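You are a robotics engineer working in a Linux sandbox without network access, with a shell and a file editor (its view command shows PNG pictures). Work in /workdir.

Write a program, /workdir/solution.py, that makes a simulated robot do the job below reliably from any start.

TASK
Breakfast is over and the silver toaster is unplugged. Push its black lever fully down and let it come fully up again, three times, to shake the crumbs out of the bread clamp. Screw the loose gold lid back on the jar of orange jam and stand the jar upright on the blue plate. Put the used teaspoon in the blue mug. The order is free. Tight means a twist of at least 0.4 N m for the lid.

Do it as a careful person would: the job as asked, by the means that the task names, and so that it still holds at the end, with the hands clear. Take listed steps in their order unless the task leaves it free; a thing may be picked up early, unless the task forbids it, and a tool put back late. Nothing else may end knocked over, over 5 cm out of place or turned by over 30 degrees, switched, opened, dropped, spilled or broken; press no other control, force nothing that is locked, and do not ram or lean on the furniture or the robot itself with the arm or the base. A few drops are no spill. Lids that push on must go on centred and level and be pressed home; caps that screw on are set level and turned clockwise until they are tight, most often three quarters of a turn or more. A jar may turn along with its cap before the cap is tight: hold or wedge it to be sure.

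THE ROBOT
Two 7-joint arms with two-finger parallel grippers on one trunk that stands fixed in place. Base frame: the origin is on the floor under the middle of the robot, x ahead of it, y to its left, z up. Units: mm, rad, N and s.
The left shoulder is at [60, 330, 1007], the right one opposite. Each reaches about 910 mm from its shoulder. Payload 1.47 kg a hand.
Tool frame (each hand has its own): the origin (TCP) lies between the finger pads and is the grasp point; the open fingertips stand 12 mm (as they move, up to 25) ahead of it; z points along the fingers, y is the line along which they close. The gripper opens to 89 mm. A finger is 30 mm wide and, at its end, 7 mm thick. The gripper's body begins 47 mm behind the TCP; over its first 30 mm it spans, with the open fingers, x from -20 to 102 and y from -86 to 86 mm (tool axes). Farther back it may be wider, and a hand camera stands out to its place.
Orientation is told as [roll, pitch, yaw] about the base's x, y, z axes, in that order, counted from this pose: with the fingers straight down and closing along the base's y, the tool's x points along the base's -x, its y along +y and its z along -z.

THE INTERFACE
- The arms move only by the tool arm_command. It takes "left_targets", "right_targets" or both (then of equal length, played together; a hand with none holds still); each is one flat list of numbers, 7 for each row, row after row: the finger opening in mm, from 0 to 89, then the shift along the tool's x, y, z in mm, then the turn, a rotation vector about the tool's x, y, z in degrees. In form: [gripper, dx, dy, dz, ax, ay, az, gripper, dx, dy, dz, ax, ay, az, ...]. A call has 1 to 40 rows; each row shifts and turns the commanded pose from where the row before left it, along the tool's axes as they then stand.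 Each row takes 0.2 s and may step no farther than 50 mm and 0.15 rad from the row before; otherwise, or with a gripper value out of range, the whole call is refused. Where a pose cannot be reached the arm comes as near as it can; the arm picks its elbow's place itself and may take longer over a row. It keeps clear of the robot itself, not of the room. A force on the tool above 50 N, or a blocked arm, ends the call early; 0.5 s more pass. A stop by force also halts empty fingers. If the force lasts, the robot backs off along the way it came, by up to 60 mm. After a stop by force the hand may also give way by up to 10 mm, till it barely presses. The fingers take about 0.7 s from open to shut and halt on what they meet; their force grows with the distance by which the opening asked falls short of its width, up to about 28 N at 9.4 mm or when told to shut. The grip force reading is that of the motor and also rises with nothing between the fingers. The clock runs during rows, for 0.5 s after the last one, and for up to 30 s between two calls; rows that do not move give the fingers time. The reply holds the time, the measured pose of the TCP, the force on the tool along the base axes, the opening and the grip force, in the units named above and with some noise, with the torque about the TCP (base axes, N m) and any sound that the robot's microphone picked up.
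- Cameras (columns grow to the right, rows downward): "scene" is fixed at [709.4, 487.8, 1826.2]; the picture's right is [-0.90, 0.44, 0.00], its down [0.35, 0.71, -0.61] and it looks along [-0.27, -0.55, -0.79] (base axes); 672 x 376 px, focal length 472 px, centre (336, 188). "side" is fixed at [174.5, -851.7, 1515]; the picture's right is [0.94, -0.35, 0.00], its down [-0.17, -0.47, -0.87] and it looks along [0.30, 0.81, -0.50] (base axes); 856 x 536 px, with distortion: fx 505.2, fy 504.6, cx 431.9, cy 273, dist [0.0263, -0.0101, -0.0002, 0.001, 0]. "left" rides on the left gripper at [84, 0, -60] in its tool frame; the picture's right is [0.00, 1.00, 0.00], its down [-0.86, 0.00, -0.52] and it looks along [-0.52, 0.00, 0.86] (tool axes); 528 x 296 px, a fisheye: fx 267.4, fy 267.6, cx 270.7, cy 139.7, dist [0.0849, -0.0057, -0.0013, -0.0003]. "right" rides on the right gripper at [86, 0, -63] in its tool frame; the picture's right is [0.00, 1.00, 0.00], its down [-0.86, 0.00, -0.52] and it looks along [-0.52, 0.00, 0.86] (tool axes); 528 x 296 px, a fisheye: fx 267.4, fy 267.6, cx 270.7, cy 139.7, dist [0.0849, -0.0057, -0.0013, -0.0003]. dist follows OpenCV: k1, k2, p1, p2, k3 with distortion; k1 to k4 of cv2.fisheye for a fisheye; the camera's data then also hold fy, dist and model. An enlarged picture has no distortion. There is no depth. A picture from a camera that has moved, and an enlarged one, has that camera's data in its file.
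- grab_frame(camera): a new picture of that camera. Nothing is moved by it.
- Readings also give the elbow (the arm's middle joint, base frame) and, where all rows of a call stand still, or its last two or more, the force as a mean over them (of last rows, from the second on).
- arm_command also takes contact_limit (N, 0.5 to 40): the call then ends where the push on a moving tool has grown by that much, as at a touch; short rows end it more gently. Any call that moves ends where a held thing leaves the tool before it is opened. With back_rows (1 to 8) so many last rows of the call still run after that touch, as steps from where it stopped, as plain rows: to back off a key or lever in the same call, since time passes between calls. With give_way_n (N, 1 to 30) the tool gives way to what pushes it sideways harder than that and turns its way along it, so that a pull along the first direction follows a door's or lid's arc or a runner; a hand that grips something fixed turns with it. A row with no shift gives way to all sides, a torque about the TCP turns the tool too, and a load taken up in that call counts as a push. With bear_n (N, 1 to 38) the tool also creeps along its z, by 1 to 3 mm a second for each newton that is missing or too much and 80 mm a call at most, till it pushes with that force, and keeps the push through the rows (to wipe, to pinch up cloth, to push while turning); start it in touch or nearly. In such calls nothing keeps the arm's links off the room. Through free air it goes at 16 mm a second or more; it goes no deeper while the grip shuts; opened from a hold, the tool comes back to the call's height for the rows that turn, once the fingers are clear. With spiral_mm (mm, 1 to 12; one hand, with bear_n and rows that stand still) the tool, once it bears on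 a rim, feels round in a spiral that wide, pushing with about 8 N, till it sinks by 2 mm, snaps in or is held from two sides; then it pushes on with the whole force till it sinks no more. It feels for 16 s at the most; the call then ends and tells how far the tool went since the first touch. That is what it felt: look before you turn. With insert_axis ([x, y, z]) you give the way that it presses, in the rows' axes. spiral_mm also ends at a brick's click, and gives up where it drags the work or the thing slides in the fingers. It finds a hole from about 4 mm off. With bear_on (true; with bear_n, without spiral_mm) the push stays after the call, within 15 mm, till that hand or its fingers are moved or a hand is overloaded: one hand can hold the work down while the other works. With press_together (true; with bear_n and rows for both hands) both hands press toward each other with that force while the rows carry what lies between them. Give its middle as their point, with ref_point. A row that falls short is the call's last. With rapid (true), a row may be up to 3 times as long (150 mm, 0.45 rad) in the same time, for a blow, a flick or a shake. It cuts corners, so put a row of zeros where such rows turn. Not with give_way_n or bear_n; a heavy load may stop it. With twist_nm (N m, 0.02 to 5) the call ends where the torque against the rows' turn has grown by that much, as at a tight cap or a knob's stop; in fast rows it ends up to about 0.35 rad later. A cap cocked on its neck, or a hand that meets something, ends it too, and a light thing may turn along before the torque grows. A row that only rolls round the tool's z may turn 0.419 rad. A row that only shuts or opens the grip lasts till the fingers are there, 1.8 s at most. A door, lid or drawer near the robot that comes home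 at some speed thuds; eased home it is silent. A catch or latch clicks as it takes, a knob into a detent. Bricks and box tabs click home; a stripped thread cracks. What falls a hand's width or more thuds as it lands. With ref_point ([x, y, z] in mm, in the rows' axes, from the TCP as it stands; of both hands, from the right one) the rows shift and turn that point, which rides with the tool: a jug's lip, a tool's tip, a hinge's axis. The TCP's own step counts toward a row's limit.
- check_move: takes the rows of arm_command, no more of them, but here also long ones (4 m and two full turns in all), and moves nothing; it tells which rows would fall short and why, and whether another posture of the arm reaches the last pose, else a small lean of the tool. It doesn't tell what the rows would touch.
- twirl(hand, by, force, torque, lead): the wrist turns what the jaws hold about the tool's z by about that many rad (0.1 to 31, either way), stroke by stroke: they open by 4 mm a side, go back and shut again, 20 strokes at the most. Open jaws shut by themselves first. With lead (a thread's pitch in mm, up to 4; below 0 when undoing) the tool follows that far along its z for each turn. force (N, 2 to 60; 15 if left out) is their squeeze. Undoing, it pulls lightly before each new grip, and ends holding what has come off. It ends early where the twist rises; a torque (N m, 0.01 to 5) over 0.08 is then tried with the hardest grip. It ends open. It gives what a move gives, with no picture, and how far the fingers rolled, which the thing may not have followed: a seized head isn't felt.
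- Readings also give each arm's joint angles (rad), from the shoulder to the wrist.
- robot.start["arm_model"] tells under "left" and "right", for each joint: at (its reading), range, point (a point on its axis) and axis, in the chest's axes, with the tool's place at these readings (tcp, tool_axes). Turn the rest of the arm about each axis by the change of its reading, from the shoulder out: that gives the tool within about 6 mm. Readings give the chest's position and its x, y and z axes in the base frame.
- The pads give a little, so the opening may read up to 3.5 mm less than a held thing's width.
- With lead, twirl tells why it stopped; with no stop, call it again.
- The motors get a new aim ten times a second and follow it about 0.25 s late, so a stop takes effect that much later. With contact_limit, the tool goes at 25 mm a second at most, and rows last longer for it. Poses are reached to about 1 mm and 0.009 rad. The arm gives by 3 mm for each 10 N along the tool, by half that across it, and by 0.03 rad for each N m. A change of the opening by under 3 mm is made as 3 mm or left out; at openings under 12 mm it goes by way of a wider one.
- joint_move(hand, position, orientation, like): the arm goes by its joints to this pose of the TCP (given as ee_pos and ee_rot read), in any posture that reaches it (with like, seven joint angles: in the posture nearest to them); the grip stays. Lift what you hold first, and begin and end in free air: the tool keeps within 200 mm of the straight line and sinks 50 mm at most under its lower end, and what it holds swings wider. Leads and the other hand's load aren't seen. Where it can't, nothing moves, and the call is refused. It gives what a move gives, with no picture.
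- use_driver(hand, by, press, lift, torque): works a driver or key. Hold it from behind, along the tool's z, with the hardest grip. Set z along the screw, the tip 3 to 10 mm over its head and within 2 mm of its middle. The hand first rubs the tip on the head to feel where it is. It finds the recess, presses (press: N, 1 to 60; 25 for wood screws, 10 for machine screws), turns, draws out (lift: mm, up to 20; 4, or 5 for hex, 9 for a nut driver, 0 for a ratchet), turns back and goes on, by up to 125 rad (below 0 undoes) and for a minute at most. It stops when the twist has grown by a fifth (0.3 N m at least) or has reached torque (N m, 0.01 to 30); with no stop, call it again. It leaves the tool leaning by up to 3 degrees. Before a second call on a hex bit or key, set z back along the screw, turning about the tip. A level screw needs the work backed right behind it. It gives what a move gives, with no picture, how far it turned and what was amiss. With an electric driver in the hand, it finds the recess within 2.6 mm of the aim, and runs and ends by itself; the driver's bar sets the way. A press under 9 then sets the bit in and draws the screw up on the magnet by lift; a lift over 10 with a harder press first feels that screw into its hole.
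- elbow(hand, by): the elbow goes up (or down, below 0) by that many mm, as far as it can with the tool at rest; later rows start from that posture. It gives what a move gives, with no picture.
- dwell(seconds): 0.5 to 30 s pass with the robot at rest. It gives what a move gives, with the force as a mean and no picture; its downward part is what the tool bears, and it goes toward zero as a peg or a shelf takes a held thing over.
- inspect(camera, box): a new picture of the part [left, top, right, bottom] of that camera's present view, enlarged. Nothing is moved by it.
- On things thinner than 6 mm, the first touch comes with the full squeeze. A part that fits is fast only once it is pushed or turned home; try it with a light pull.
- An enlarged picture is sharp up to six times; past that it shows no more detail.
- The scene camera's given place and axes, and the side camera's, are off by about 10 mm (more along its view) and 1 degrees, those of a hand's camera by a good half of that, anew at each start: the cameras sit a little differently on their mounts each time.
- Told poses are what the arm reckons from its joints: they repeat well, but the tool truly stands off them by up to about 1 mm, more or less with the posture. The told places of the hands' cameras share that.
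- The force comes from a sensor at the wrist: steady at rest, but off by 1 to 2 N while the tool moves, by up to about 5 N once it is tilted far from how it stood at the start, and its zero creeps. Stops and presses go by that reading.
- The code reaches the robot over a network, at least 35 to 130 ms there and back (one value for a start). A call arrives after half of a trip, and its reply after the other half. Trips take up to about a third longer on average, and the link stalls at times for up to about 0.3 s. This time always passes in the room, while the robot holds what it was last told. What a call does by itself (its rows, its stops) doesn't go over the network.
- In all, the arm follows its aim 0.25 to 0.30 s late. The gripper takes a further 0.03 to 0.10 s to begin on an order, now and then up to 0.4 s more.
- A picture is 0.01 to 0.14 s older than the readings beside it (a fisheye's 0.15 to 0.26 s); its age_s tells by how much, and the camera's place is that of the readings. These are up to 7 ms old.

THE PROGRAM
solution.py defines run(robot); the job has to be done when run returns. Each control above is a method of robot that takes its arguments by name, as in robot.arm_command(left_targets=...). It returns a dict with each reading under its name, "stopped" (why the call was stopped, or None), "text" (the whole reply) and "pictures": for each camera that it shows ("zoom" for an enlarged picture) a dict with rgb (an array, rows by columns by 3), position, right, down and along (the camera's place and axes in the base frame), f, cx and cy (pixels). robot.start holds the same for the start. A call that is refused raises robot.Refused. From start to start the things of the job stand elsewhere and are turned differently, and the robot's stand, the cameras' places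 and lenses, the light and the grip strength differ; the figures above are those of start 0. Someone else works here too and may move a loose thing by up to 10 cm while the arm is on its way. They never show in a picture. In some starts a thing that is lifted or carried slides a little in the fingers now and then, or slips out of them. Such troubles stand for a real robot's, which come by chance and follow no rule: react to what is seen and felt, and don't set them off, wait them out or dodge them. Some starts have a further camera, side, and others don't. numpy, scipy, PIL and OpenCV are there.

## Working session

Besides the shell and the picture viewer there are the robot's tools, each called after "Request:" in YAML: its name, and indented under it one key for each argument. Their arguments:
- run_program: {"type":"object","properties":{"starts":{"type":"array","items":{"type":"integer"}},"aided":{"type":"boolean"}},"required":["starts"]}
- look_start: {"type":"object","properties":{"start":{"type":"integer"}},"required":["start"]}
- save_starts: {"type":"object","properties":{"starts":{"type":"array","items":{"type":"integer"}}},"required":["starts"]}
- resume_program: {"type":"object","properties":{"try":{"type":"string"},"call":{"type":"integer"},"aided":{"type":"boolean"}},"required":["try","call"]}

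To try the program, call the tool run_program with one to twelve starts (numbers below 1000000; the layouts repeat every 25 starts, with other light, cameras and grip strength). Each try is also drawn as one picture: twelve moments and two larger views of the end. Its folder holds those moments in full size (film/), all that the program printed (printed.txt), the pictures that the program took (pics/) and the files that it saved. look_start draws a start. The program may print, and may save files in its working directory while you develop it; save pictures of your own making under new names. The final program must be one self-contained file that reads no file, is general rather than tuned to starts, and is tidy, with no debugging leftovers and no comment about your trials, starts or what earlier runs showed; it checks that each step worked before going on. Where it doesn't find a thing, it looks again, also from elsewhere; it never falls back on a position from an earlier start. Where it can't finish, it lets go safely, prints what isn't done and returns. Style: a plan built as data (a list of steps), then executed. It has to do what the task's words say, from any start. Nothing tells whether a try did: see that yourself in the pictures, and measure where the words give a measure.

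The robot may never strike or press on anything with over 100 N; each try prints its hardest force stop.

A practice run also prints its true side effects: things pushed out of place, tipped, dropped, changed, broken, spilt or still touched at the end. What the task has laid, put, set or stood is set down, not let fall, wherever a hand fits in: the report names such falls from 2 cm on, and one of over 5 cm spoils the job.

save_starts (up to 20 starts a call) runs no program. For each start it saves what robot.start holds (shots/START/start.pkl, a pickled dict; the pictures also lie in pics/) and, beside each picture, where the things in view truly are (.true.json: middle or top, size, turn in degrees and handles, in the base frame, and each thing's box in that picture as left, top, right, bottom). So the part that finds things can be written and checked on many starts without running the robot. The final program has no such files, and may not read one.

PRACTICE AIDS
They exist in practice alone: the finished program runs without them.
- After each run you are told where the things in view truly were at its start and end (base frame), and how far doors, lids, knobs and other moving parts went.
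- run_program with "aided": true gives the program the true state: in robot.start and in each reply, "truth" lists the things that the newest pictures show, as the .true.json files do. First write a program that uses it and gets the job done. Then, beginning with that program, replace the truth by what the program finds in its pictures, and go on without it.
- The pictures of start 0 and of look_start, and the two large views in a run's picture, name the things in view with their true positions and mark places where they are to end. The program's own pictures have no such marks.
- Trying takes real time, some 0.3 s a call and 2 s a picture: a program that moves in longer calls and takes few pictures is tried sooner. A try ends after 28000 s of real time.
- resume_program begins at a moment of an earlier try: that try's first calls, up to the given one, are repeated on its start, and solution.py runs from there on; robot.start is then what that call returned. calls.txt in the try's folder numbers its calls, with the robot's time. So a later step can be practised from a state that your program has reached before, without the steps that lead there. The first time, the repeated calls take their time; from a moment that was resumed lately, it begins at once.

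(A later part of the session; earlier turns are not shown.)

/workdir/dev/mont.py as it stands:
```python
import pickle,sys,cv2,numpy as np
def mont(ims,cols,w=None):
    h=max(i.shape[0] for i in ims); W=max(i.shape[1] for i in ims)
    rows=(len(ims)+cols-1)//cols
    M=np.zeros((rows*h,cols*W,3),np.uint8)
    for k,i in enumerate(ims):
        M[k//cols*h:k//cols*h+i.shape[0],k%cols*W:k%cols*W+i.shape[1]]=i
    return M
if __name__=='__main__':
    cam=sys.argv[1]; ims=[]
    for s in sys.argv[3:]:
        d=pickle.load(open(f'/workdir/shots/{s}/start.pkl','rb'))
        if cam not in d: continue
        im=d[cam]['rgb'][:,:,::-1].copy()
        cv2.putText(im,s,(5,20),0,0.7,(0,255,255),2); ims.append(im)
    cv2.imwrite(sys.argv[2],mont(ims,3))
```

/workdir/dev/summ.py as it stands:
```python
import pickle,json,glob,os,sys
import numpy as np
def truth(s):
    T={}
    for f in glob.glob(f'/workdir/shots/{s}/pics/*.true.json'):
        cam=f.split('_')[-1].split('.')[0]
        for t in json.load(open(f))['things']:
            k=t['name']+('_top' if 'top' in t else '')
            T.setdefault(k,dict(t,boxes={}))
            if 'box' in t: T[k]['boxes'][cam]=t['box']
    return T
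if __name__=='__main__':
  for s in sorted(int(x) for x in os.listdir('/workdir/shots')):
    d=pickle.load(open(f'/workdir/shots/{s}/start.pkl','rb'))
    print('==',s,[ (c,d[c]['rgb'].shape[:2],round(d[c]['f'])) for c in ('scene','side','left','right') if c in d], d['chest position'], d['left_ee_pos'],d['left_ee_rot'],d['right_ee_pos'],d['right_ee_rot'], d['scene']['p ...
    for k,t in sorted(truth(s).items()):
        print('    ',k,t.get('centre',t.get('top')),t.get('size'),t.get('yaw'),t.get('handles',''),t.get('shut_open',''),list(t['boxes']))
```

```bash
cd /workdir; python3 -c "
import pickle
d=pickle.load(open('shots/0/start.pkl','rb'));print(d.keys(), d['pictures'].keys())"
sed -i "s/d=pickle.load(open(f'\/workdir\/shots\/{s}\/start.pkl','rb'))/&; d.update(d['pictures'])/" dev/summ.py dev/mont.py; python3 dev/summ.py; python3 dev/mont.py scene dev/m1.png 0 1 2 3 4 5 6 7 8 9 10 11; python3 dev/mont.py scene dev/m2.png 12 13 14 15 16 17 18 19
```

```text
dict_keys(['stopped', 'text', 't', 'left_ee_pos', 'left_ee_rot', 'left_force', 'left_ft_torque', 'left_width', 'left_grasp_force', 'left_joint angles', 'left_elbow', 'right_ee_pos', 'right_ee_rot', 'right_force', 'right_ft_torque', 'right_width', 'right_grasp_force', 'right_joint angles', 'right_elbow', 'chest position', 'chest axes', 'pictures', 'arm_model']) dict_keys(['scene', 'right', 'left', 'side'])
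== 0 [('scene', (376, 672), 472), ('side', (536, 856), 505), ('left', (296, 528), 267), ('right', (296, 528), 267)] [-0.1, 0.0, 1007.2] [377.4, 103.3, 1237.6] [0.0, 0.0, -0.002] [272.7, -167.5, 1296.0] [0.0, 0.0, 0.0] [ 709.4  487.8 1826.2] [ 174.5 -851.7 1515. ]
     apricot jam jar [552.0, -107.0, 966.0] [72.0, 72.0, 103.0] 132.0   ['side', 'scene', 'right', 'left']
     lid [500.0, 20.0, 922.0] [61.0, 61.0, 14.0] -90.0   ['side', 'scene', 'right', 'left']
     mug blue_top [713.0, -156.0, 922.0] [51.0, 51.0] 72.0   []
     side plate [470.0, 205.0, 925.0] [200.0, 197.0, 20.0] -168.0   ['side', 'scene', 'right', 'left']
     side plate_top [470.0, 205.0, 921.0] [117.0, 117.0] -168.0   []
     teaspoon [430.0, -412.0, 922.0] [140.0, 29.0, 14.0] -80.0 [[427.0, -393.0, 922.0]]  ['side', 'scene', 'right', 'left']
     toaster lever [881.0, 70.0, 1041.0] None None [[762.0, 70.0, 1078.0]] [0.0, 76.0] ['side', 'scene', 'right', 'left']
== 1 [('scene', (376, 672), 479), ('side', (536, 856), 534), ('left', (296, 528), 267), ('right', (296, 528), 267)] [0.0, -0.2, 1007.0] [272.7, 167.3, 1318.8] [0.003, 0.002, -0.003] [376.8, -106.8, 1237.8] [0.0, 0.0, 0.0] [1269.9 -305.1 1793.5] [ 567.8 1019.  1392.9]
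     apricot jam jar [691.0, 77.0, 966.0] [72.0, 72.0, 103.0] -175.0   ['side', 'scene', 'right', 'left']
     lid [550.0, 70.0, 922.0] [61.0, 61.0, 14.0] -90.0   ['side', 'scene', 'right', 'left']
     mug blue_top [617.0, -400.0, 922.0] [51.0, 51.0] -126.0   []
     side plate_top [524.0, 479.0, 921.0] [117.0, 117.0] -82.0   []
     teaspoon [536.0, -97.0, 922.0] [140.0, 29.0, 14.0] -64.0 [[528.0, -80.0, 922.0]]  ['side', 'scene', 'right', 'left']
     toaster lever [931.0, 120.0, 1041.0] None None [[812.0, 120.0, 1078.0]] [0.0, 76.0] ['side', 'scene', 'left']
== 2 [('scene', (376, 672), 400), ('side', (536, 856), 724), ('left', (296, 528), 267), ('right', (296, 528), 267)] [-0.0, 0.1, 1006.8] [374.3, 114.7, 1237.9] [0.0, 0.0, -0.001] [256.9, -191.6, 1312.7] [-0.002, 0.0, 0.0] [ 676.1  404.2 1870.1] [1628.1 -432.1 1664.6]
     apricot jam jar [617.0, -96.0, 966.0] [72.0, 72.0, 103.0] 20.0   ['side', 'scene', 'right', 'left']
     lid [450.0, -30.0, 922.0] [61.0, 61.0, 14.0] -90.0   ['side', 'scene', 'right', 'left']
     mug blue_top [466.0, -477.0, 922.0] [51.0, 51.0] -139.0   []
     side plate [415.0, 163.0, 925.0] [200.0, 197.0, 20.0] -13.0   ['side', 'scene', 'right', 'left']
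     side plate_top [415.0, 163.0, 921.0] [117.0, 117.0] -13.0   []
     slice of bread [683.0, 214.0, 928.0] None None   ['side', 'scene', 'right', 'left']
     teaspoon [462.0, -287.0, 922.0] [140.0, 29.0, 14.0] 91.0 [[462.0, -306.0, 922.0]]  ['side', 'scene', 'right', 'left']
     toaster lever [831.0, 20.0, 1041.0] None None [[712.0, 20.0, 1078.0]] [0.0, 76.0] ['scene', 'right', 'left']
== 3 [('scene', (376, 672), 473), ('side', (536, 856), 647), ('left', (296, 528), 267), ('right', (296, 528), 267)] [0.0, 0.1, 1006.9] [287.0, 141.5, 1279.6] [0.0, 0.0, -0.002] [301.1, -109.2, 1273.4] [0.0, 0.0, 0.0] [1150.5  441.1 1702.6] [1207.6 -460.3 1420. ]
     apricot jam jar [464.0, 134.0, 966.0] [72.0, 72.0, 103.0] -179.0   ['side', 'scene', 'right', 'left']
     lid [500.0, 20.0, 922.0] [61.0, 61.0, 14.0] -90.0   ['side', 'scene', 'right', 'left']
     mug [454.0, -187.0, 962.0] [116.0, 78.0, 95.0] -176.0 [[401.0, -191.0, 970.0]]  ['side', 'scene', 'right', 'left']
     mug blue_top [472.0, -186.0, 922.0] [51.0, 51.0] -176.0   []
     side plate [491.0, 312.0, 925.0] [200.0, 197.0, 20.0] 88.0   ['side', 'scene', 'right', 'left']
     side plate_top [491.0, 312.0, 921.0] [117.0, 117.0] 88.0   []
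     teaspoon [682.0, -100.0, 922.0] [140.0, 29.0, 14.0] 78.0 [[678.0, -119.0, 922.0]]  ['side', 'scene', 'right', 'left']
     toaster lever [881.0, 70.0, 1041.0] None None [[762.0, 70.0, 1078.0]] [0.0, 76.0] ['side', 'scene', 'right', 'left']
== 4 [('scene', (376, 672), 516), ('side', (536, 856), 528), ('left', (296, 528), 267), ('right', (296, 528), 267)] [0.1, 0.0, 1007.1] [296.1, 123.7, 1275.8] [0.002, 0.0, 0.002] [326.9, -329.8, 1276.3] [0.0, 0.0, 0.0] [ 515.8 -753.3 2108.6] [ 760.9 -742.7 1492.4]
     apricot jam jar [556.0, -75.0, 966.0] [72.0, 72.0, 103.0] -38.0   ['side', 'scene', 'right', 'left']
     lid [450.0, 70.0, 922.0] [61.0, 61.0, 14.0] -90.0   ['side', 'scene', 'right', 'left']
     mug blue_top [738.0, -223.0, 922.0] [51.0, 51.0] -89.0   []
     side plate [421.0, 359.0, 925.0] [200.0, 197.0, 20.0] -83.0   ['side', 'scene', 'right', 'left']
     side plate_top [421.0, 359.0, 921.0] [117.0, 117.0] -83.0   []
     teaspoon [468.0, -240.0, 922.0] [140.0, 29.0, 14.0] 147.0 [[484.0, -251.0, 922.0]]  ['side', 'scene', 'right', 'left']
     toaster lever [831.0, 120.0, 1041.0] None None [[712.0, 120.0, 1078.0]] [0.0, 76.0] ['side', 'scene', 'right', 'left']
== 5 [('scene', (376, 672), 464), ('side', (536, 856), 656), ('left', (296, 528), 267), ('right', (296, 528), 267)] [0.1, 0.1, 1007.1] [284.7, 147.4, 1274.3] [0.002, 0.002, 0.002] [377.8, -102.8, 1238.3] [0.0, -0.002, 0.0] [ 889.4 -548.9 2199.3] [ 934.   933.4 1456.2]
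     apricot jam jar [709.0, 53.0, 966.0] [72.0, 72.0, 103.0] 57.0   ['side', 'scene', 'right', 'left']
     lid [500.0, 70.0, 922.0] [61.0, 61.0, 14.0] -90.0   ['side', 'scene', 'right', 'left']
     mug blue_top [733.0, -250.0, 922.0] [51.0, 51.0] 82.0   []
     side plate_top [509.0, 466.0, 921.0] [117.0, 117.0] -6.0   []
     teaspoon [411.0, -63.0, 922.0] [140.0, 29.0, 14.0] 63.0 [[402.0, -80.0, 922.0]]  ['side', 'scene', 'right', 'left']
     toaster lever [881.0, 120.0, 1041.0] None None [[762.0, 120.0, 1078.0]] [0.0, 76.0] ['side', 'scene', 'right', 'left']
== 6 [('scene', (376, 672), 509), ('side', (536, 856), 583), ('left', (296, 528), 267), ('right', (296, 528), 267)] [0.1, 0.1, 1007.0] [358.5, 157.1, 1238.3] [0.0, 0.0, 0.0] [299.3, -113.3, 1309.9] [0.0, -0.002, 0.0] [1252.4 -217.6 1668. ] [ 964.9 -776.5 1328.8]
     apricot jam jar [676.0, 17.0, 966.0] [72.0, 72.0, 103.0] 38.0   ['side', 'scene', 'right', 'left']
     lid [500.0, 120.0, 922.0] [61.0, 61.0, 14.0] -90.0   ['side', 'scene', 'right', 'left']
     mug blue_top [561.0, -340.0, 922.0] [51.0, 51.0] 111.0   []
     side plate [465.0, 307.0, 925.0] [200.0, 197.0, 20.0] 163.0   ['side', 'scene', 'right', 'left']
     side plate_top [465.0, 307.0, 921.0] [117.0, 117.0] 163.0   []
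     teaspoon [419.0, -210.0, 922.0] [140.0, 29.0, 14.0] 95.0 [[421.0, -229.0, 922.0]]  ['side', 'scene', 'right', 'left']
     toaster lever [881.0, 170.0, 1041.0] None None [[762.0, 170.0, 1078.0]] [0.0, 76.0] ['side', 'scene', 'right', 'left']
== 7 [('scene', (376, 672), 453), ('side', (536, 856), 724), ('left', (296, 528), 267), ('right', (296, 528), 267)] [0.1, -0.0, 1007.0] [375.7, 110.7, 1237.7] [0.0, 0.0, 0.0] [318.1, -227.3, 1237.8] [-0.002, 0.0, 0.002] [1125.9  465.  1636.5] [1389.8 -214.5 1432.5]
     apricot jam jar [631.0, -138.0, 966.0] [72.0, 72.0, 103.0] 99.0   ['side', 'scene', 'right', 'left']
     lid [500.0, 20.0, 922.0] [61.0, 61.0, 14.0] -90.0   ['side', 'scene', 'right', 'left']
     mug [596.0, -363.0, 962.0] [116.0, 78.0, 95.0] 13.0 [[649.0, -351.0, 970.0]]  ['side', 'scene', 'right', 'left']
     mug blue_top [579.0, -367.0, 922.0] [51.0, 51.0] 13.0   []
     side plate [466.0, 256.0, 925.0] [200.0, 197.0, 20.0] 18.0   ['side', 'scene', 'right', 'left']
     side plate_top [466.0, 256.0, 921.0] [117.0, 117.0] 18.0   []
     teaspoon [446.0, -305.0, 922.0] [140.0, 29.0, 14.0] 123.0 [[457.0, -321.0, 922.0]]  ['side', 'scene', 'right', 'left']
     toaster lever [881.0, 70.0, 1041.0] None None [[762.0, 70.0, 1078.0]] [0.0, 76.0] ['scene', 'left']
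== 8 [('scene', (376, 672), 487), ('side', (536, 856), 547), ('left', (296, 528), 267), ('right', (296, 528), 267)] [-0.0, -0.1, 1007.0] [370.4, 126.1, 1238.7] [-0.002, -0.002, 0.0] [350.6, -173.1, 1271.9] [0.0, 0.0, 0.002] [ 825.8  554.4 1798.9] [ 819.7 -875.4 1331.1]
     apricot jam jar [666.0, -13.0, 966.0] [72.0, 72.0, 103.0] 25.0   ['side', 'scene', 'right', 'left']
     lid [500.0, 20.0, 922.0] [61.0, 61.0, 14.0] -90.0   ['side', 'scene', 'right', 'left']
     mug [613.0, -218.0, 962.0] [116.0, 78.0, 95.0] -150.0 [[567.0, -245.0, 970.0]]  ['side', 'scene', 'right', 'left']
     mug blue_top [629.0, -209.0, 922.0] [51.0, 51.0] -150.0   []
     side plate [467.0, 298.0, 925.0] [200.0, 197.0, 20.0] 102.0   ['side', 'scene', 'right', 'left']
     side plate_top [467.0, 298.0, 921.0] [117.0, 117.0] 102.0   []
     teaspoon [600.0, -375.0, 922.0] [140.0, 29.0, 14.0] -158.0 [[618.0, -368.0, 922.0]]  ['side', 'scene', 'right', 'left']
     toaster lever [881.0, 70.0, 1041.0] None None [[762.0, 70.0, 1078.0]] [0.0, 76.0] ['side', 'scene', 'left']
== 9 [('scene', (376, 672), 335), ('side', (536, 856), 724), ('left', (296, 528), 267), ('right', (296, 528), 267)] [-0.2, -0.1, 1006.9] [288.1, 515.8, 1273.5] [0.002, 0.0, 0.002] [327.0, -330.8, 1273.4] [0.002, 0.002, -0.005] [ 650.1 -482.2 1857.9] [  744.9 -1119.9  1456.5]
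     apricot jam jar [734.0, -139.0, 966.0] [72.0, 72.0, 103.0] 176.0   ['side', 'scene', 'right', 'left']
     first tripod leg [354.0, 665.0, 930.0] None None [[317.0, 666.0, 926.0]] [0.0, 52.0] ['side', 'scene', 'right', 'left']
     mug [588.0, -240.0, 962.0] [116.0, 78.0, 95.0] 28.0 [[635.0, -215.0, 970.0]]  ['side', 'scene', 'right', 'left']
     mug blue_top [572.0, -248.0, 922.0] [51.0, 51.0] 28.0   []
     phone tripod [541.0, 660.0, 948.0] [39.0, 39.0, 192.0] 97.0   ['side', 'scene', 'right', 'left']
     second tripod leg [358.0, 622.0, 928.0] None None [[321.0, 617.0, 926.0]] [0.0, 52.0] ['side', 'scene', 'right', 'left']
     side plate [421.0, 356.0, 925.0] [200.0, 197.0, 20.0] -162.0   ['side', 'scene', 'right', 'left']
     side plate_top [421.0, 356.0, 921.0] [117.0, 117.0] -162.0   []
     teaspoon [386.0, -181.0, 922.0] [140.0, 29.0, 14.0] -68.0 [[379.0, -163.0, 922.0]]  ['side', 'scene', 'right', 'left']
     third tripod leg [355.0, 635.0, 958.0] None None [[318.0, 630.0, 958.0]] [0.0, 52.0] ['side', 'scene', 'left']
     toaster lever [831.0, 120.0, 1041.0] None None [[712.0, 120.0, 1078.0]] [0.0, 76.0] ['side', 'scene', 'right', 'left']
== 10 [('scene', (376, 672), 459), ('side', (536, 856), 575), ('left', (296, 528), 267), ('right', (296, 528), 267)] [0.3, -0.1, 1007.0] [313.1, 68.6, 1238.2] [0.0, 0.0, 0.0] [271.3, -170.7, 1314.8] [0.0, 0.0, 0.0] [ 959.5  463.9 1701.3] [ 311.2 -879.8 1485.2]
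     apricot jam jar [572.0, -194.0, 966.0] [72.0, 72.0, 103.0] 45.0   ['side', 'scene', 'right', 'left']
     lid [450.0, -30.0, 922.0] [61.0, 61.0, 14.0] -90.0   ['side', 'scene', 'right', 'left']
     mug blue_top [608.0, -378.0, 922.0] [51.0, 51.0] 60.0   []
     side plate [432.0, 200.0, 925.0] [200.0, 197.0, 20.0] 86.0   ['side', 'scene', 'right', 'left']
     side plate_top [432.0, 200.0, 921.0] [117.0, 117.0] 86.0   []
     teaspoon [700.0, -189.0, 922.0] [140.0, 29.0, 14.0] 130.0 [[712.0, -204.0, 922.0]]  ['side', 'scene', 'right']
     toaster lever [831.0, 20.0, 1041.0] None None [[712.0, 20.0, 1078.0]] [0.0, 76.0] ['side', 'scene', 'right', 'left']
== 11 [('scene', (376, 672), 368), ('side', (536, 856), 724), ('left', (296, 528), 267), ('right', (296, 528), 267)] [0.1, -0.0, 1007.0] [292.5, 131.0, 1271.4] [0.002, 0.002, 0.0] [301.2, -108.5, 1265.4] [0.0, -0.002, 0.0] [ 963.1 -305.4 1818.3] [ -51.2 1091.1 1563. ]
     apricot jam jar [572.0, 82.0, 966.0] [72.0, 72.0, 103.0] 135.0   ['side', 'scene', 'right', 'left']
     lid [450.0, 70.0, 922.0] [61.0, 61.0, 14.0] -90.0   ['side', 'scene', 'right', 'left']
     mug blue_top [756.0, -186.0, 922.0] [51.0, 51.0] 173.0   []
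     side plate [439.0, 290.0, 925.0] [200.0, 197.0, 20.0] 105.0   ['side', 'scene', 'right', 'left']
     side plate_top [439.0, 290.0, 921.0] [117.0, 117.0] 105.0   []
     teaspoon [614.0, -160.0, 922.0] [140.0, 29.0, 14.0] -62.0 [[605.0, -143.0, 922.0]]  ['side', 'scene', 'right', 'left']
     toaster lever [831.0, 120.0, 1041.0] None None [[712.0, 120.0, 1078.0]] [0.0, 76.0] ['side', 'scene', 'left']
== 12 [('scene', (376, 672), 426), ('side', (536, 856), 724), ('left', (296, 528), 267), ('right', (296, 528), 267)] [0.0, 0.0, 1006.9] [291.2, 133.9, 1268.8] [0.0, 0.0, 0.0] [284.4, -146.1, 1290.9] [0.0, 0.0, 0.0] [ 903.4 -362.9 1880.2] [1354.9  238.6 1502.9]
     apricot jam jar [666.0, -28.0, 966.0] [72.0, 72.0, 103.0] 106.0   ['side', 'scene', 'right', 'left']
     lid [500.0, 120.0, 922.0] [61.0, 61.0, 14.0] -90.0   ['side', 'scene', 'right', 'left']
     mug blue_top [531.0, -317.0, 922.0] [51.0, 51.0] -102.0   []
     side plate [470.0, 343.0, 925.0] [200.0, 197.0, 20.0] 78.0   ['side', 'scene', 'right', 'left']
     side plate_top [470.0, 343.0, 921.0] [117.0, 117.0] 78.0   []
     teaspoon [453.0, -191.0, 922.0] [140.0, 29.0, 14.0] 142.0 [[468.0, -203.0, 922.0]]  ['side', 'scene', 'right', 'left']
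     toaster lever [881.0, 170.0, 1041.0] None None [[762.0, 170.0, 1078.0]] [0.0, 76.0] ['side', 'scene', 'left']
== 13 [('scene', (376, 672), 435), ('side', (536, 856), 724), ('left', (296, 528), 267), ('right', (296, 528), 267)] [0.0, -0.1, 1007.1] [310.3, 79.6, 1238.0] [0.0, -0.002, 0.0] [278.4, -157.2, 1284.1] [0.0, -0.002, 0.0] [1058.9 -413.7 1798.7] [  167.1 -1105.2  1606.4]
     apricot jam jar [723.0, -160.0, 966.0] [72.0, 72.0, 103.0] -8.0   ['side', 'scene', 'right', 'left']
     lid [500.0, 20.0, 922.0] [61.0, 61.0, 14.0] -90.0   ['side', 'scene', 'right', 'left']
     mug [474.0, -155.0, 962.0] [116.0, 78.0, 95.0] 87.0 [[477.0, -102.0, 970.0]]  ['side', 'scene', 'right', 'left']
     mug blue_top [473.0, -173.0, 922.0] [51.0, 51.0] 87.0   []
     side plate_top [486.0, 401.0, 921.0] [117.0, 117.0] -96.0   []
     teaspoon [563.0, -323.0, 922.0] [140.0, 29.0, 14.0] 89.0 [[563.0, -343.0, 922.0]]  ['side', 'scene', 'right', 'left']
     toaster lever [881.0, 70.0, 1041.0] None None [[762.0, 70.0, 1078.0]] [0.0, 76.0] ['side', 'scene', 'right', 'left']
== 14 [('scene', (376, 672), 363), ('side', (536, 856), 724), ('left', (296, 528), 267), ('right', (296, 528), 267)] [0.0, -0.0, 1007.0] [398.2, 544.0, 1238.0] [0.0, -0.002, -0.002] [248.1, -202.5, 1321.3] [0.0, 0.0, 0.0] [ 143.8 -748.8 1671.9] [  -62.8 -1547.6  1670.6]
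     apricot jam jar [699.0, -231.0, 966.0] [72.0, 72.0, 103.0] -87.0   ['side', 'scene', 'right', 'left']
     first tripod leg [354.0, 615.0, 930.0] None None [[317.0, 616.0, 926.0]] [0.0, 52.0] ['side', 'scene', 'right', 'left']
     mobile phone [680.0, 430.0, 919.0] [73.0, 152.0, 9.0] -84.0   ['side', 'scene', 'right', 'left']
     mug blue_top [490.0, -461.0, 922.0] [51.0, 51.0] -62.0   []
     phone clamp jaw [714.0, 630.0, 991.0] None None [[709.0, 629.0, 1015.0]] [0.0, 28.0] ['side', 'scene', 'right', 'left']
     phone tripod [541.0, 610.0, 948.0] [39.0, 39.0, 192.0] 97.0   ['side', 'scene', 'right', 'left']
     second tripod leg [358.0, 572.0, 928.0] None None [[321.0, 567.0, 926.0]] [0.0, 52.0] ['side', 'scene', 'right', 'left']
     side plate [439.0, 380.0, 925.0] [200.0, 197.0, 20.0] 79.0   ['side', 'scene', 'right', 'left']
     side plate_top [439.0, 380.0, 921.0] [117.0, 117.0] 79.0   []
     teaspoon [508.0, -203.0, 922.0] [140.0, 29.0, 14.0] -2.0 [[489.0, -202.0, 922.0]]  ['side', 'scene', 'right', 'left']
     third tripod leg [355.0, 585.0, 958.0] None None [[318.0, 580.0, 958.0]] [0.0, 52.0] ['side', 'scene', 'right', 'left']
     toaster lever [831.0, 70.0, 1041.0] None None [[712.0, 70.0, 1078.0]] [0.0, 76.0] ['side', 'scene', 'left']
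     tripod extension [590.0, 615.0, 951.0] None None [[648.0, 622.0, 954.0]] [0.0, 150.0] ['side', 'scene', 'right', 'left']
     tripod head [703.0, 628.0, 947.0] None None [[707.0, 629.0, 965.0]] [0.0, 85.0] ['side', 'scene', 'right', 'left']
     tripod thumb screw [678.0, 654.0, 956.0] None None [[678.0, 655.0, 956.0]] [0.0, 120.0] ['right', 'left']
== 15 [('scene', (376, 672), 442), ('side', (536, 856), 526), ('left', (296, 528), 267), ('right', (296, 528), 267)] [-0.1, -0.2, 1006.9] [279.9, 524.5, 1280.9] [0.0, 0.0, 0.0] [303.3, -104.7, 1275.6] [0.0, 0.0, 0.0] [ 281.8 -579.  1817.1] [ 868.7 -811.5 1391.7]
     apricot jam jar [637.0, 29.0, 966.0] [72.0, 72.0, 103.0] -40.0   ['side', 'scene', 'right', 'left']
     first tripod leg [404.0, 615.0, 930.0] None None [[367.0, 616.0, 926.0]] [0.0, 52.0] ['side', 'scene', 'right', 'left']
     lid [500.0, 20.0, 922.0] [61.0, 61.0, 14.0] -90.0   ['side', 'scene', 'right', 'left']
     mug blue_top [675.0, -337.0, 922.0] [51.0, 51.0] 71.0   []
     second tripod leg [408.0, 572.0, 928.0] None None [[371.0, 567.0, 926.0]] [0.0, 52.0] ['side', 'scene', 'right', 'left']
     side plate_top [472.0, 245.0, 921.0] [117.0, 117.0] 177.0   []
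     teaspoon [457.0, -202.0, 922.0] [140.0, 29.0, 14.0] -174.0 [[476.0, -200.0, 922.0]]  ['side', 'scene', 'right', 'left']
     third tripod leg [405.0, 585.0, 958.0] None None [[368.0, 580.0, 958.0]] [0.0, 52.0] ['side', 'scene', 'right', 'left']
     toaster lever [881.0, 70.0, 1041.0] None None [[762.0, 70.0, 1078.0]] [0.0, 76.0] ['side', 'scene', 'right', 'left']
== 16 [('scene', (376, 672), 458), ('side', (536, 856), 626), ('left', (296, 528), 267), ('right', (296, 528), 267)] [-0.0, 0.0, 1007.1] [284.4, 147.5, 1309.4] [0.0, 0.0, 0.0] [368.5, -131.3, 1237.5] [-0.002, 0.002, 0.0] [ 443.7  835.6 2051.9] [ 801.8  803.8 1419.4]
     apricot jam jar [701.0, -34.0, 966.0] [72.0, 72.0, 103.0] -140.0   ['side', 'scene', 'right', 'left']
     lid [500.0, 120.0, 922.0] [61.0, 61.0, 14.0] -90.0   ['side', 'scene', 'right', 'left']
     mug [562.0, -336.0, 962.0] [116.0, 78.0, 95.0] 72.0 [[579.0, -285.0, 970.0]]  ['side', 'scene', 'right', 'left']
     mug blue_top [557.0, -353.0, 922.0] [51.0, 51.0] 72.0   []
     side plate_top [483.0, 303.0, 921.0] [117.0, 117.0] -89.0   []
     teaspoon [439.0, -205.0, 922.0] [140.0, 29.0, 14.0] 58.0 [[429.0, -222.0, 922.0]]  ['side', 'scene', 'right', 'left']
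     toaster lever [881.0, 170.0, 1041.0] None None [[762.0, 170.0, 1078.0]] [0.0, 76.0] ['side', 'scene', 'left']
== 17 [('scene', (376, 672), 390), ('side', (536, 856), 538), ('left', (296, 528), 267), ('right', (296, 528), 267)] [0.0, -0.1, 1007.1] [366.4, 139.5, 1237.7] [0.002, 0.0, -0.004] [269.7, -172.7, 1310.4] [0.0, 0.0, -0.001] [ 596.8  532.1 1805.1] [ 252.   764.  1273.1]
     apricot jam jar [660.0, -30.0, 966.0] [72.0, 72.0, 103.0] -123.0   ['side', 'scene', 'right', 'left']
     lid [500.0, 20.0, 922.0] [61.0, 61.0, 14.0] -90.0   ['side', 'scene', 'right', 'left']
     mug [456.0, -231.0, 962.0] [116.0, 78.0, 95.0] 26.0 [[504.0, -207.0, 970.0]]  ['side', 'scene', 'right', 'left']
     mug blue_top [440.0, -239.0, 922.0] [51.0, 51.0] 26.0   []
     side plate [480.0, 222.0, 925.0] [200.0, 197.0, 20.0] 28.0   ['side', 'scene', 'right', 'left']
     side plate_top [480.0, 222.0, 921.0] [117.0, 117.0] 28.0   []
     teaspoon [512.0, -392.0, 922.0] [140.0, 29.0, 14.0] -120.0 [[522.0, -375.0, 922.0]]  ['side', 'scene', 'right', 'left']
     toaster lever [881.0, 70.0, 1041.0] None None [[762.0, 70.0, 1078.0]] [0.0, 76.0] ['side', 'scene', 'right', 'left']
== 18 [('scene', (376, 672), 430), ('side', (536, 856), 550), ('left', (296, 528), 267), ('right', (296, 528), 267)] [0.1, 0.0, 1007.0] [371.8, 123.9, 1237.6] [0.0, 0.0, 0.0] [357.4, -158.7, 1238.1] [-0.002, 0.0, 0.002] [1196.9 -201.4 1605.5] [ 373.1 -690.1 1409.2]
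     apricot jam jar [802.0, -115.0, 966.0] [72.0, 72.0, 103.0] -13.0   ['side', 'scene', 'right', 'left']
     lid [500.0, 70.0, 922.0] [61.0, 61.0, 14.0] -90.0   ['side', 'scene', 'right', 'left']
     mug blue_top [711.0, 7.0, 922.0] [51.0, 51.0] 119.0   []
     side plate [516.0, 269.0, 925.0] [200.0, 197.0, 20.0] -92.0   ['side', 'scene', 'right', 'left']
     side plate_top [516.0, 269.0, 921.0] [117.0, 117.0] -92.0   []
     teaspoon [435.0, -170.0, 922.0] [140.0, 29.0, 14.0] -172.0 [[454.0, -167.0, 922.0]]  ['side', 'scene', 'right', 'left']
     toaster lever [881.0, 120.0, 1041.0] None None [[762.0, 120.0, 1078.0]] [0.0, 76.0] ['side', 'scene', 'left']
== 19 [('scene', (376, 672), 397), ('side', (536, 856), 724), ('left', (296, 528), 267), ('right', (296, 528), 267)] [-0.1, 0.1, 1007.0] [301.2, 498.2, 1238.0] [0.0, 0.0, 0.0] [282.7, -150.5, 1299.6] [0.0, 0.0, 0.0] [ 307.7 -536.1 1861.9] [  262.2 -1199.7  1382.5]
     apricot jam jar [786.0, -187.0, 966.0] [72.0, 72.0, 103.0] -62.0   ['side', 'scene', 'right', 'left']
     first tripod leg [404.0, 615.0, 930.0] None None [[367.0, 616.0, 926.0]] [0.0, 52.0] ['side', 'scene', 'right', 'left']
     mug blue_top [555.0, -370.0, 922.0] [51.0, 51.0] 179.0   []
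     phone tripod [591.0, 610.0, 948.0] [39.0, 39.0, 192.0] 97.0   ['side', 'scene', 'right', 'left']
     second tripod leg [408.0, 572.0, 928.0] None None [[371.0, 567.0, 926.0]] [0.0, 52.0] ['side', 'scene', 'right', 'left']
     side plate [468.0, 228.0, 925.0] [200.0, 197.0, 20.0] 176.0   ['side', 'scene', 'right', 'left']
     side plate_top [468.0, 228.0, 921.0] [117.0, 117.0] 176.0   []
     teaspoon [516.0, -101.0, 922.0] [140.0, 29.0, 14.0] -97.0 [[518.0, -82.0, 922.0]]  ['side', 'scene', 'right', 'left']
     third tripod leg [405.0, 585.0, 958.0] None None [[368.0, 580.0, 958.0]] [0.0, 52.0] ['side', 'scene', 'right', 'left']
     toaster lever [881.0, 70.0, 1041.0] None None [[762.0, 70.0, 1078.0]] [0.0, 76.0] ['side', 'scene']
```

View /workdir/dev/m1.png

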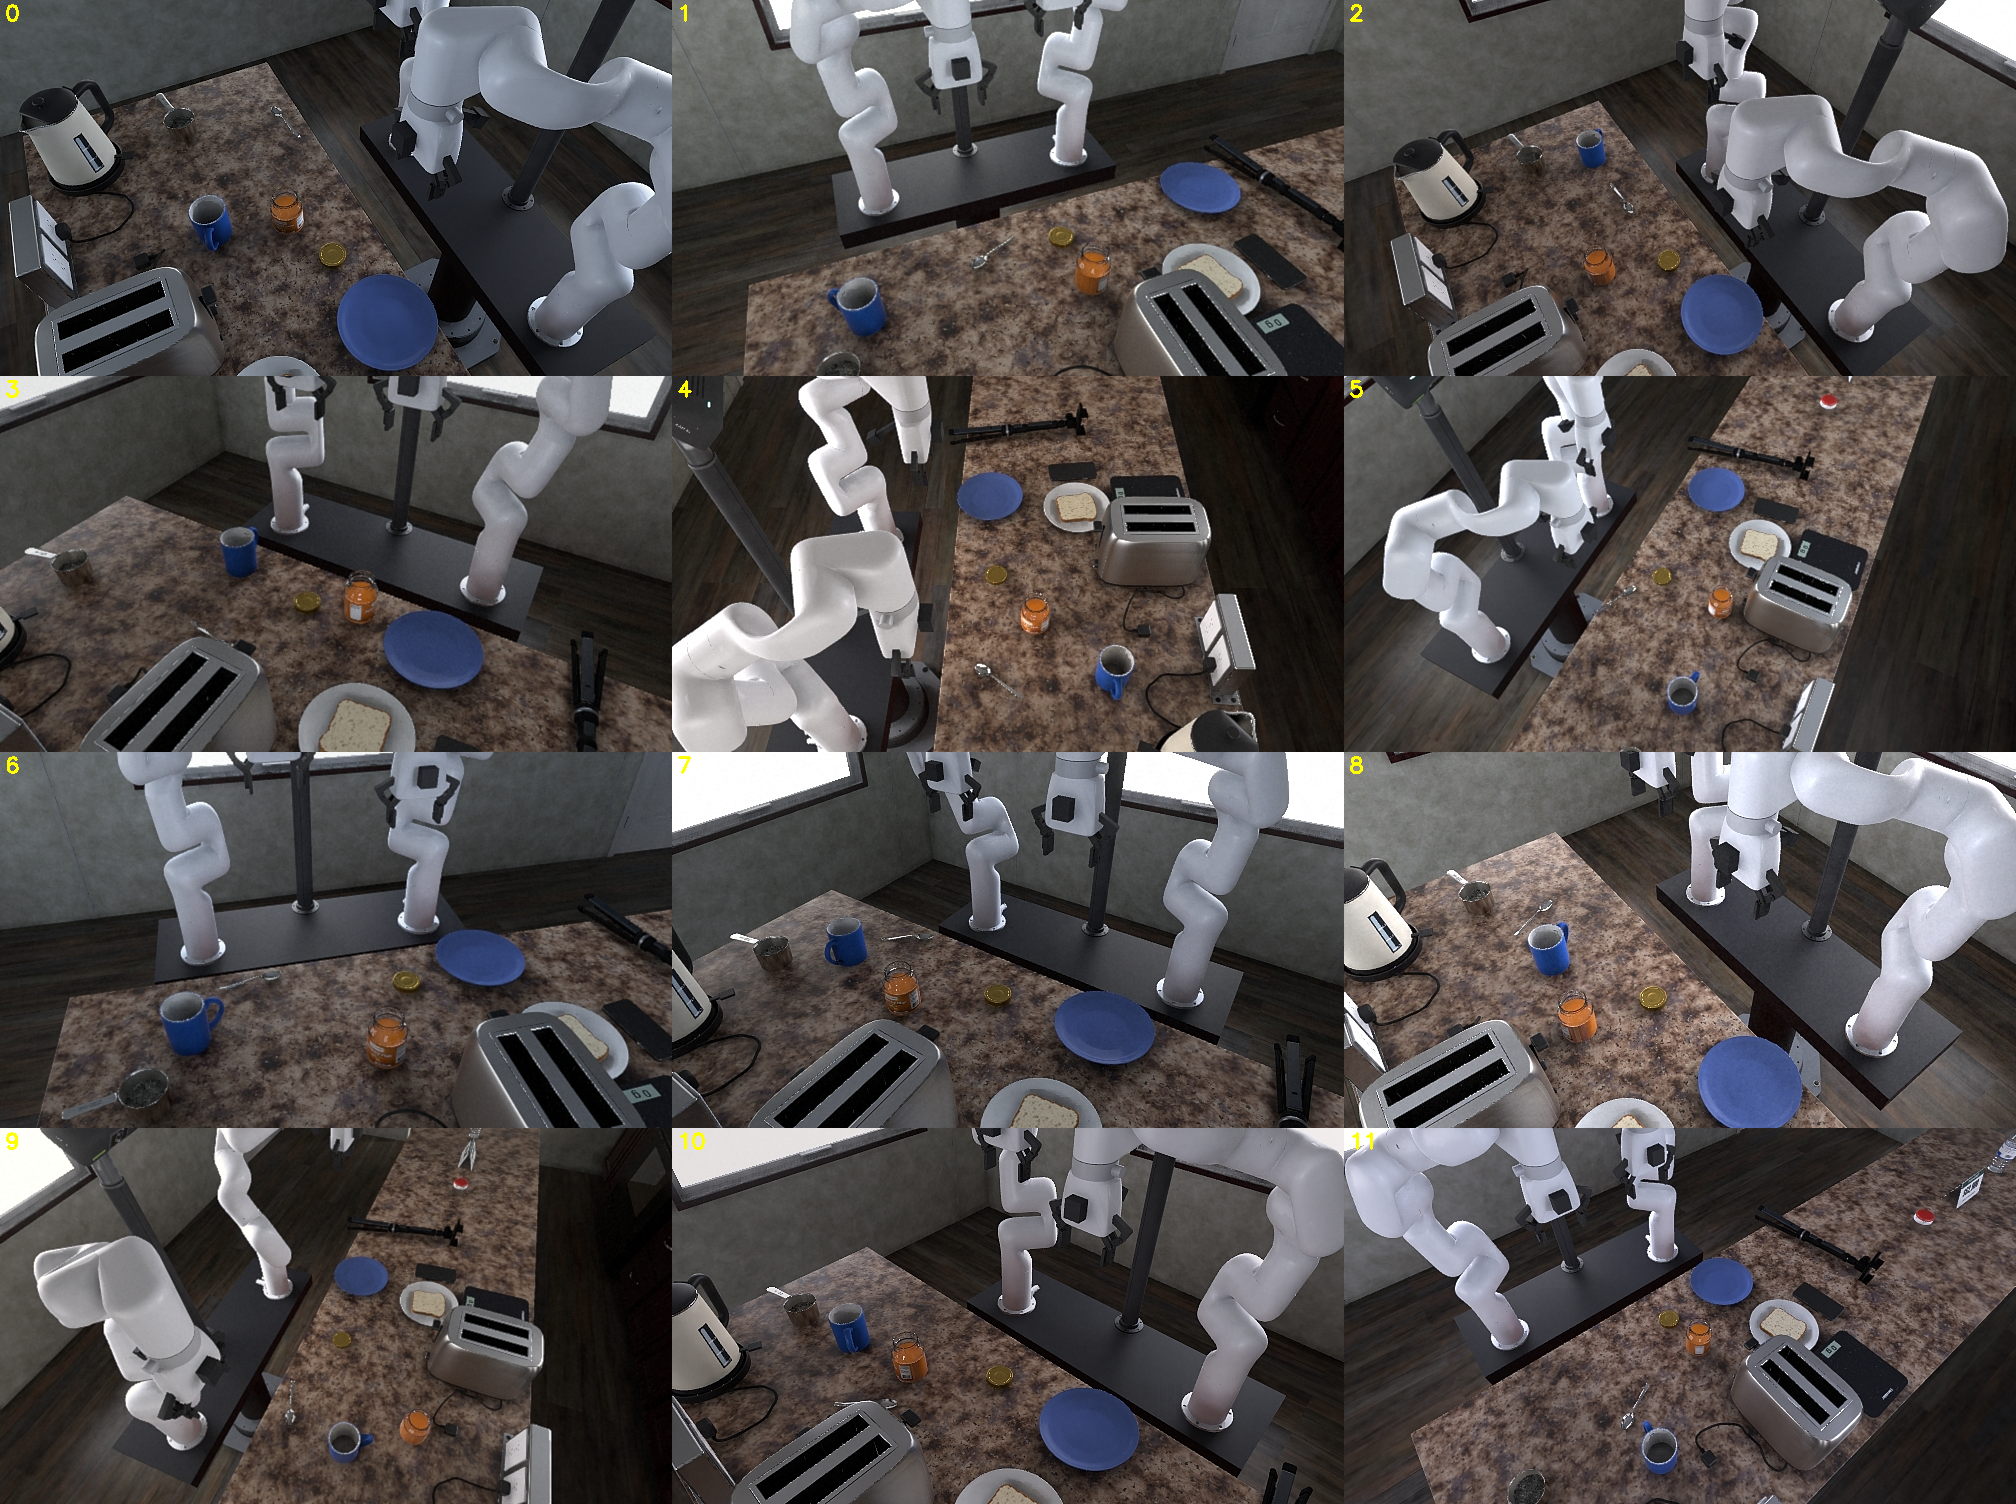

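View /workdir/dev/m2.png

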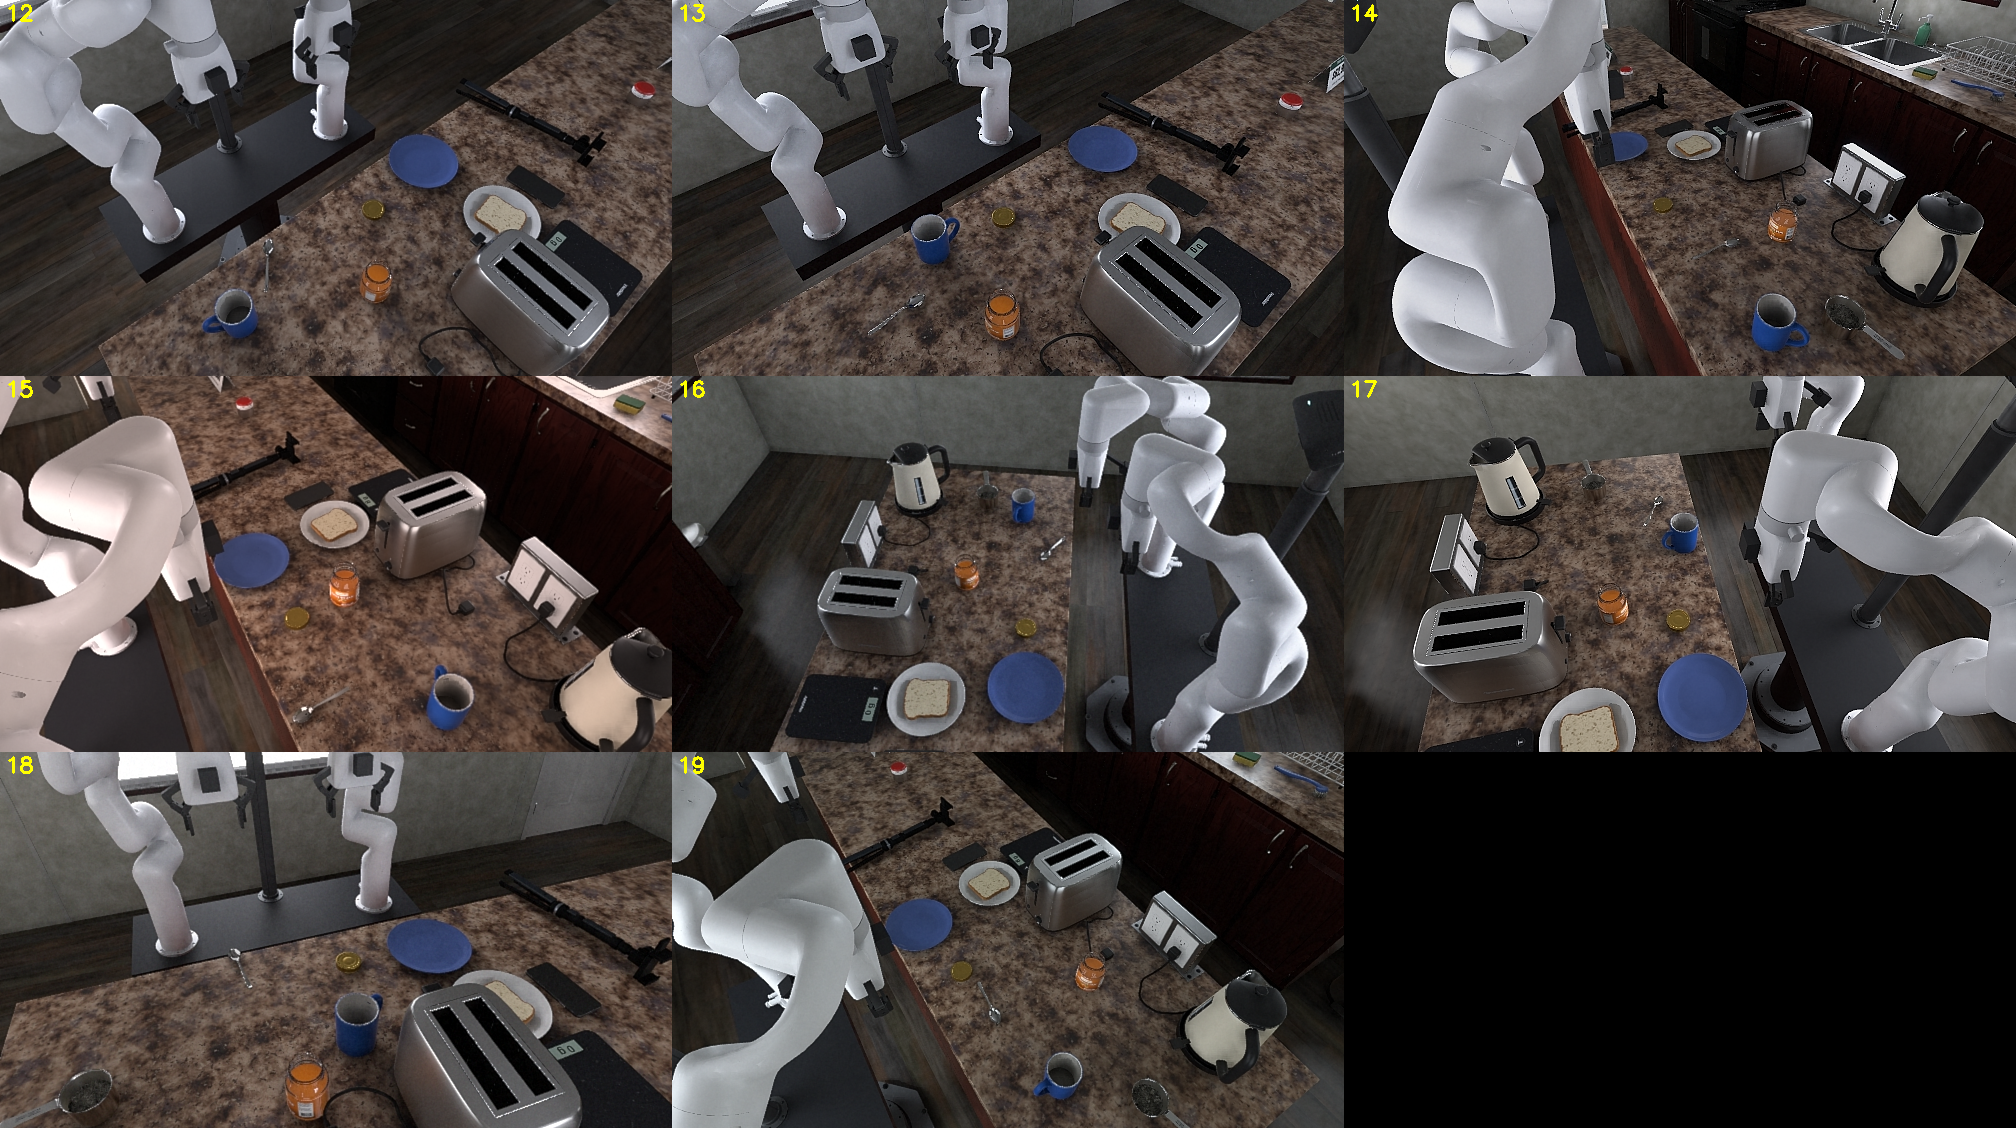

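Request:
save_starts:
  starts: [20,21,22,23,24]

```text
shots/20: start.pkl, pics/000_scene.true.json, pics/000_right.true.json, pics/000_left.true.json, pics/000_side.true.json
shots/21: start.pkl, pics/000_scene.true.json, pics/000_right.true.json, pics/000_left.true.json, pics/000_side.true.json
shots/22: start.pkl, pics/000_scene.true.json, pics/000_right.true.json, pics/000_left.true.json, pics/000_side.true.json
shots/23: start.pkl, pics/000_scene.true.json, pics/000_right.true.json, pics/000_left.true.json, pics/000_side.true.json
shots/24: start.pkl, pics/000_scene.true.json, pics/000_right.true.json, pics/000_left.true.json, pics/000_side.true.json
```

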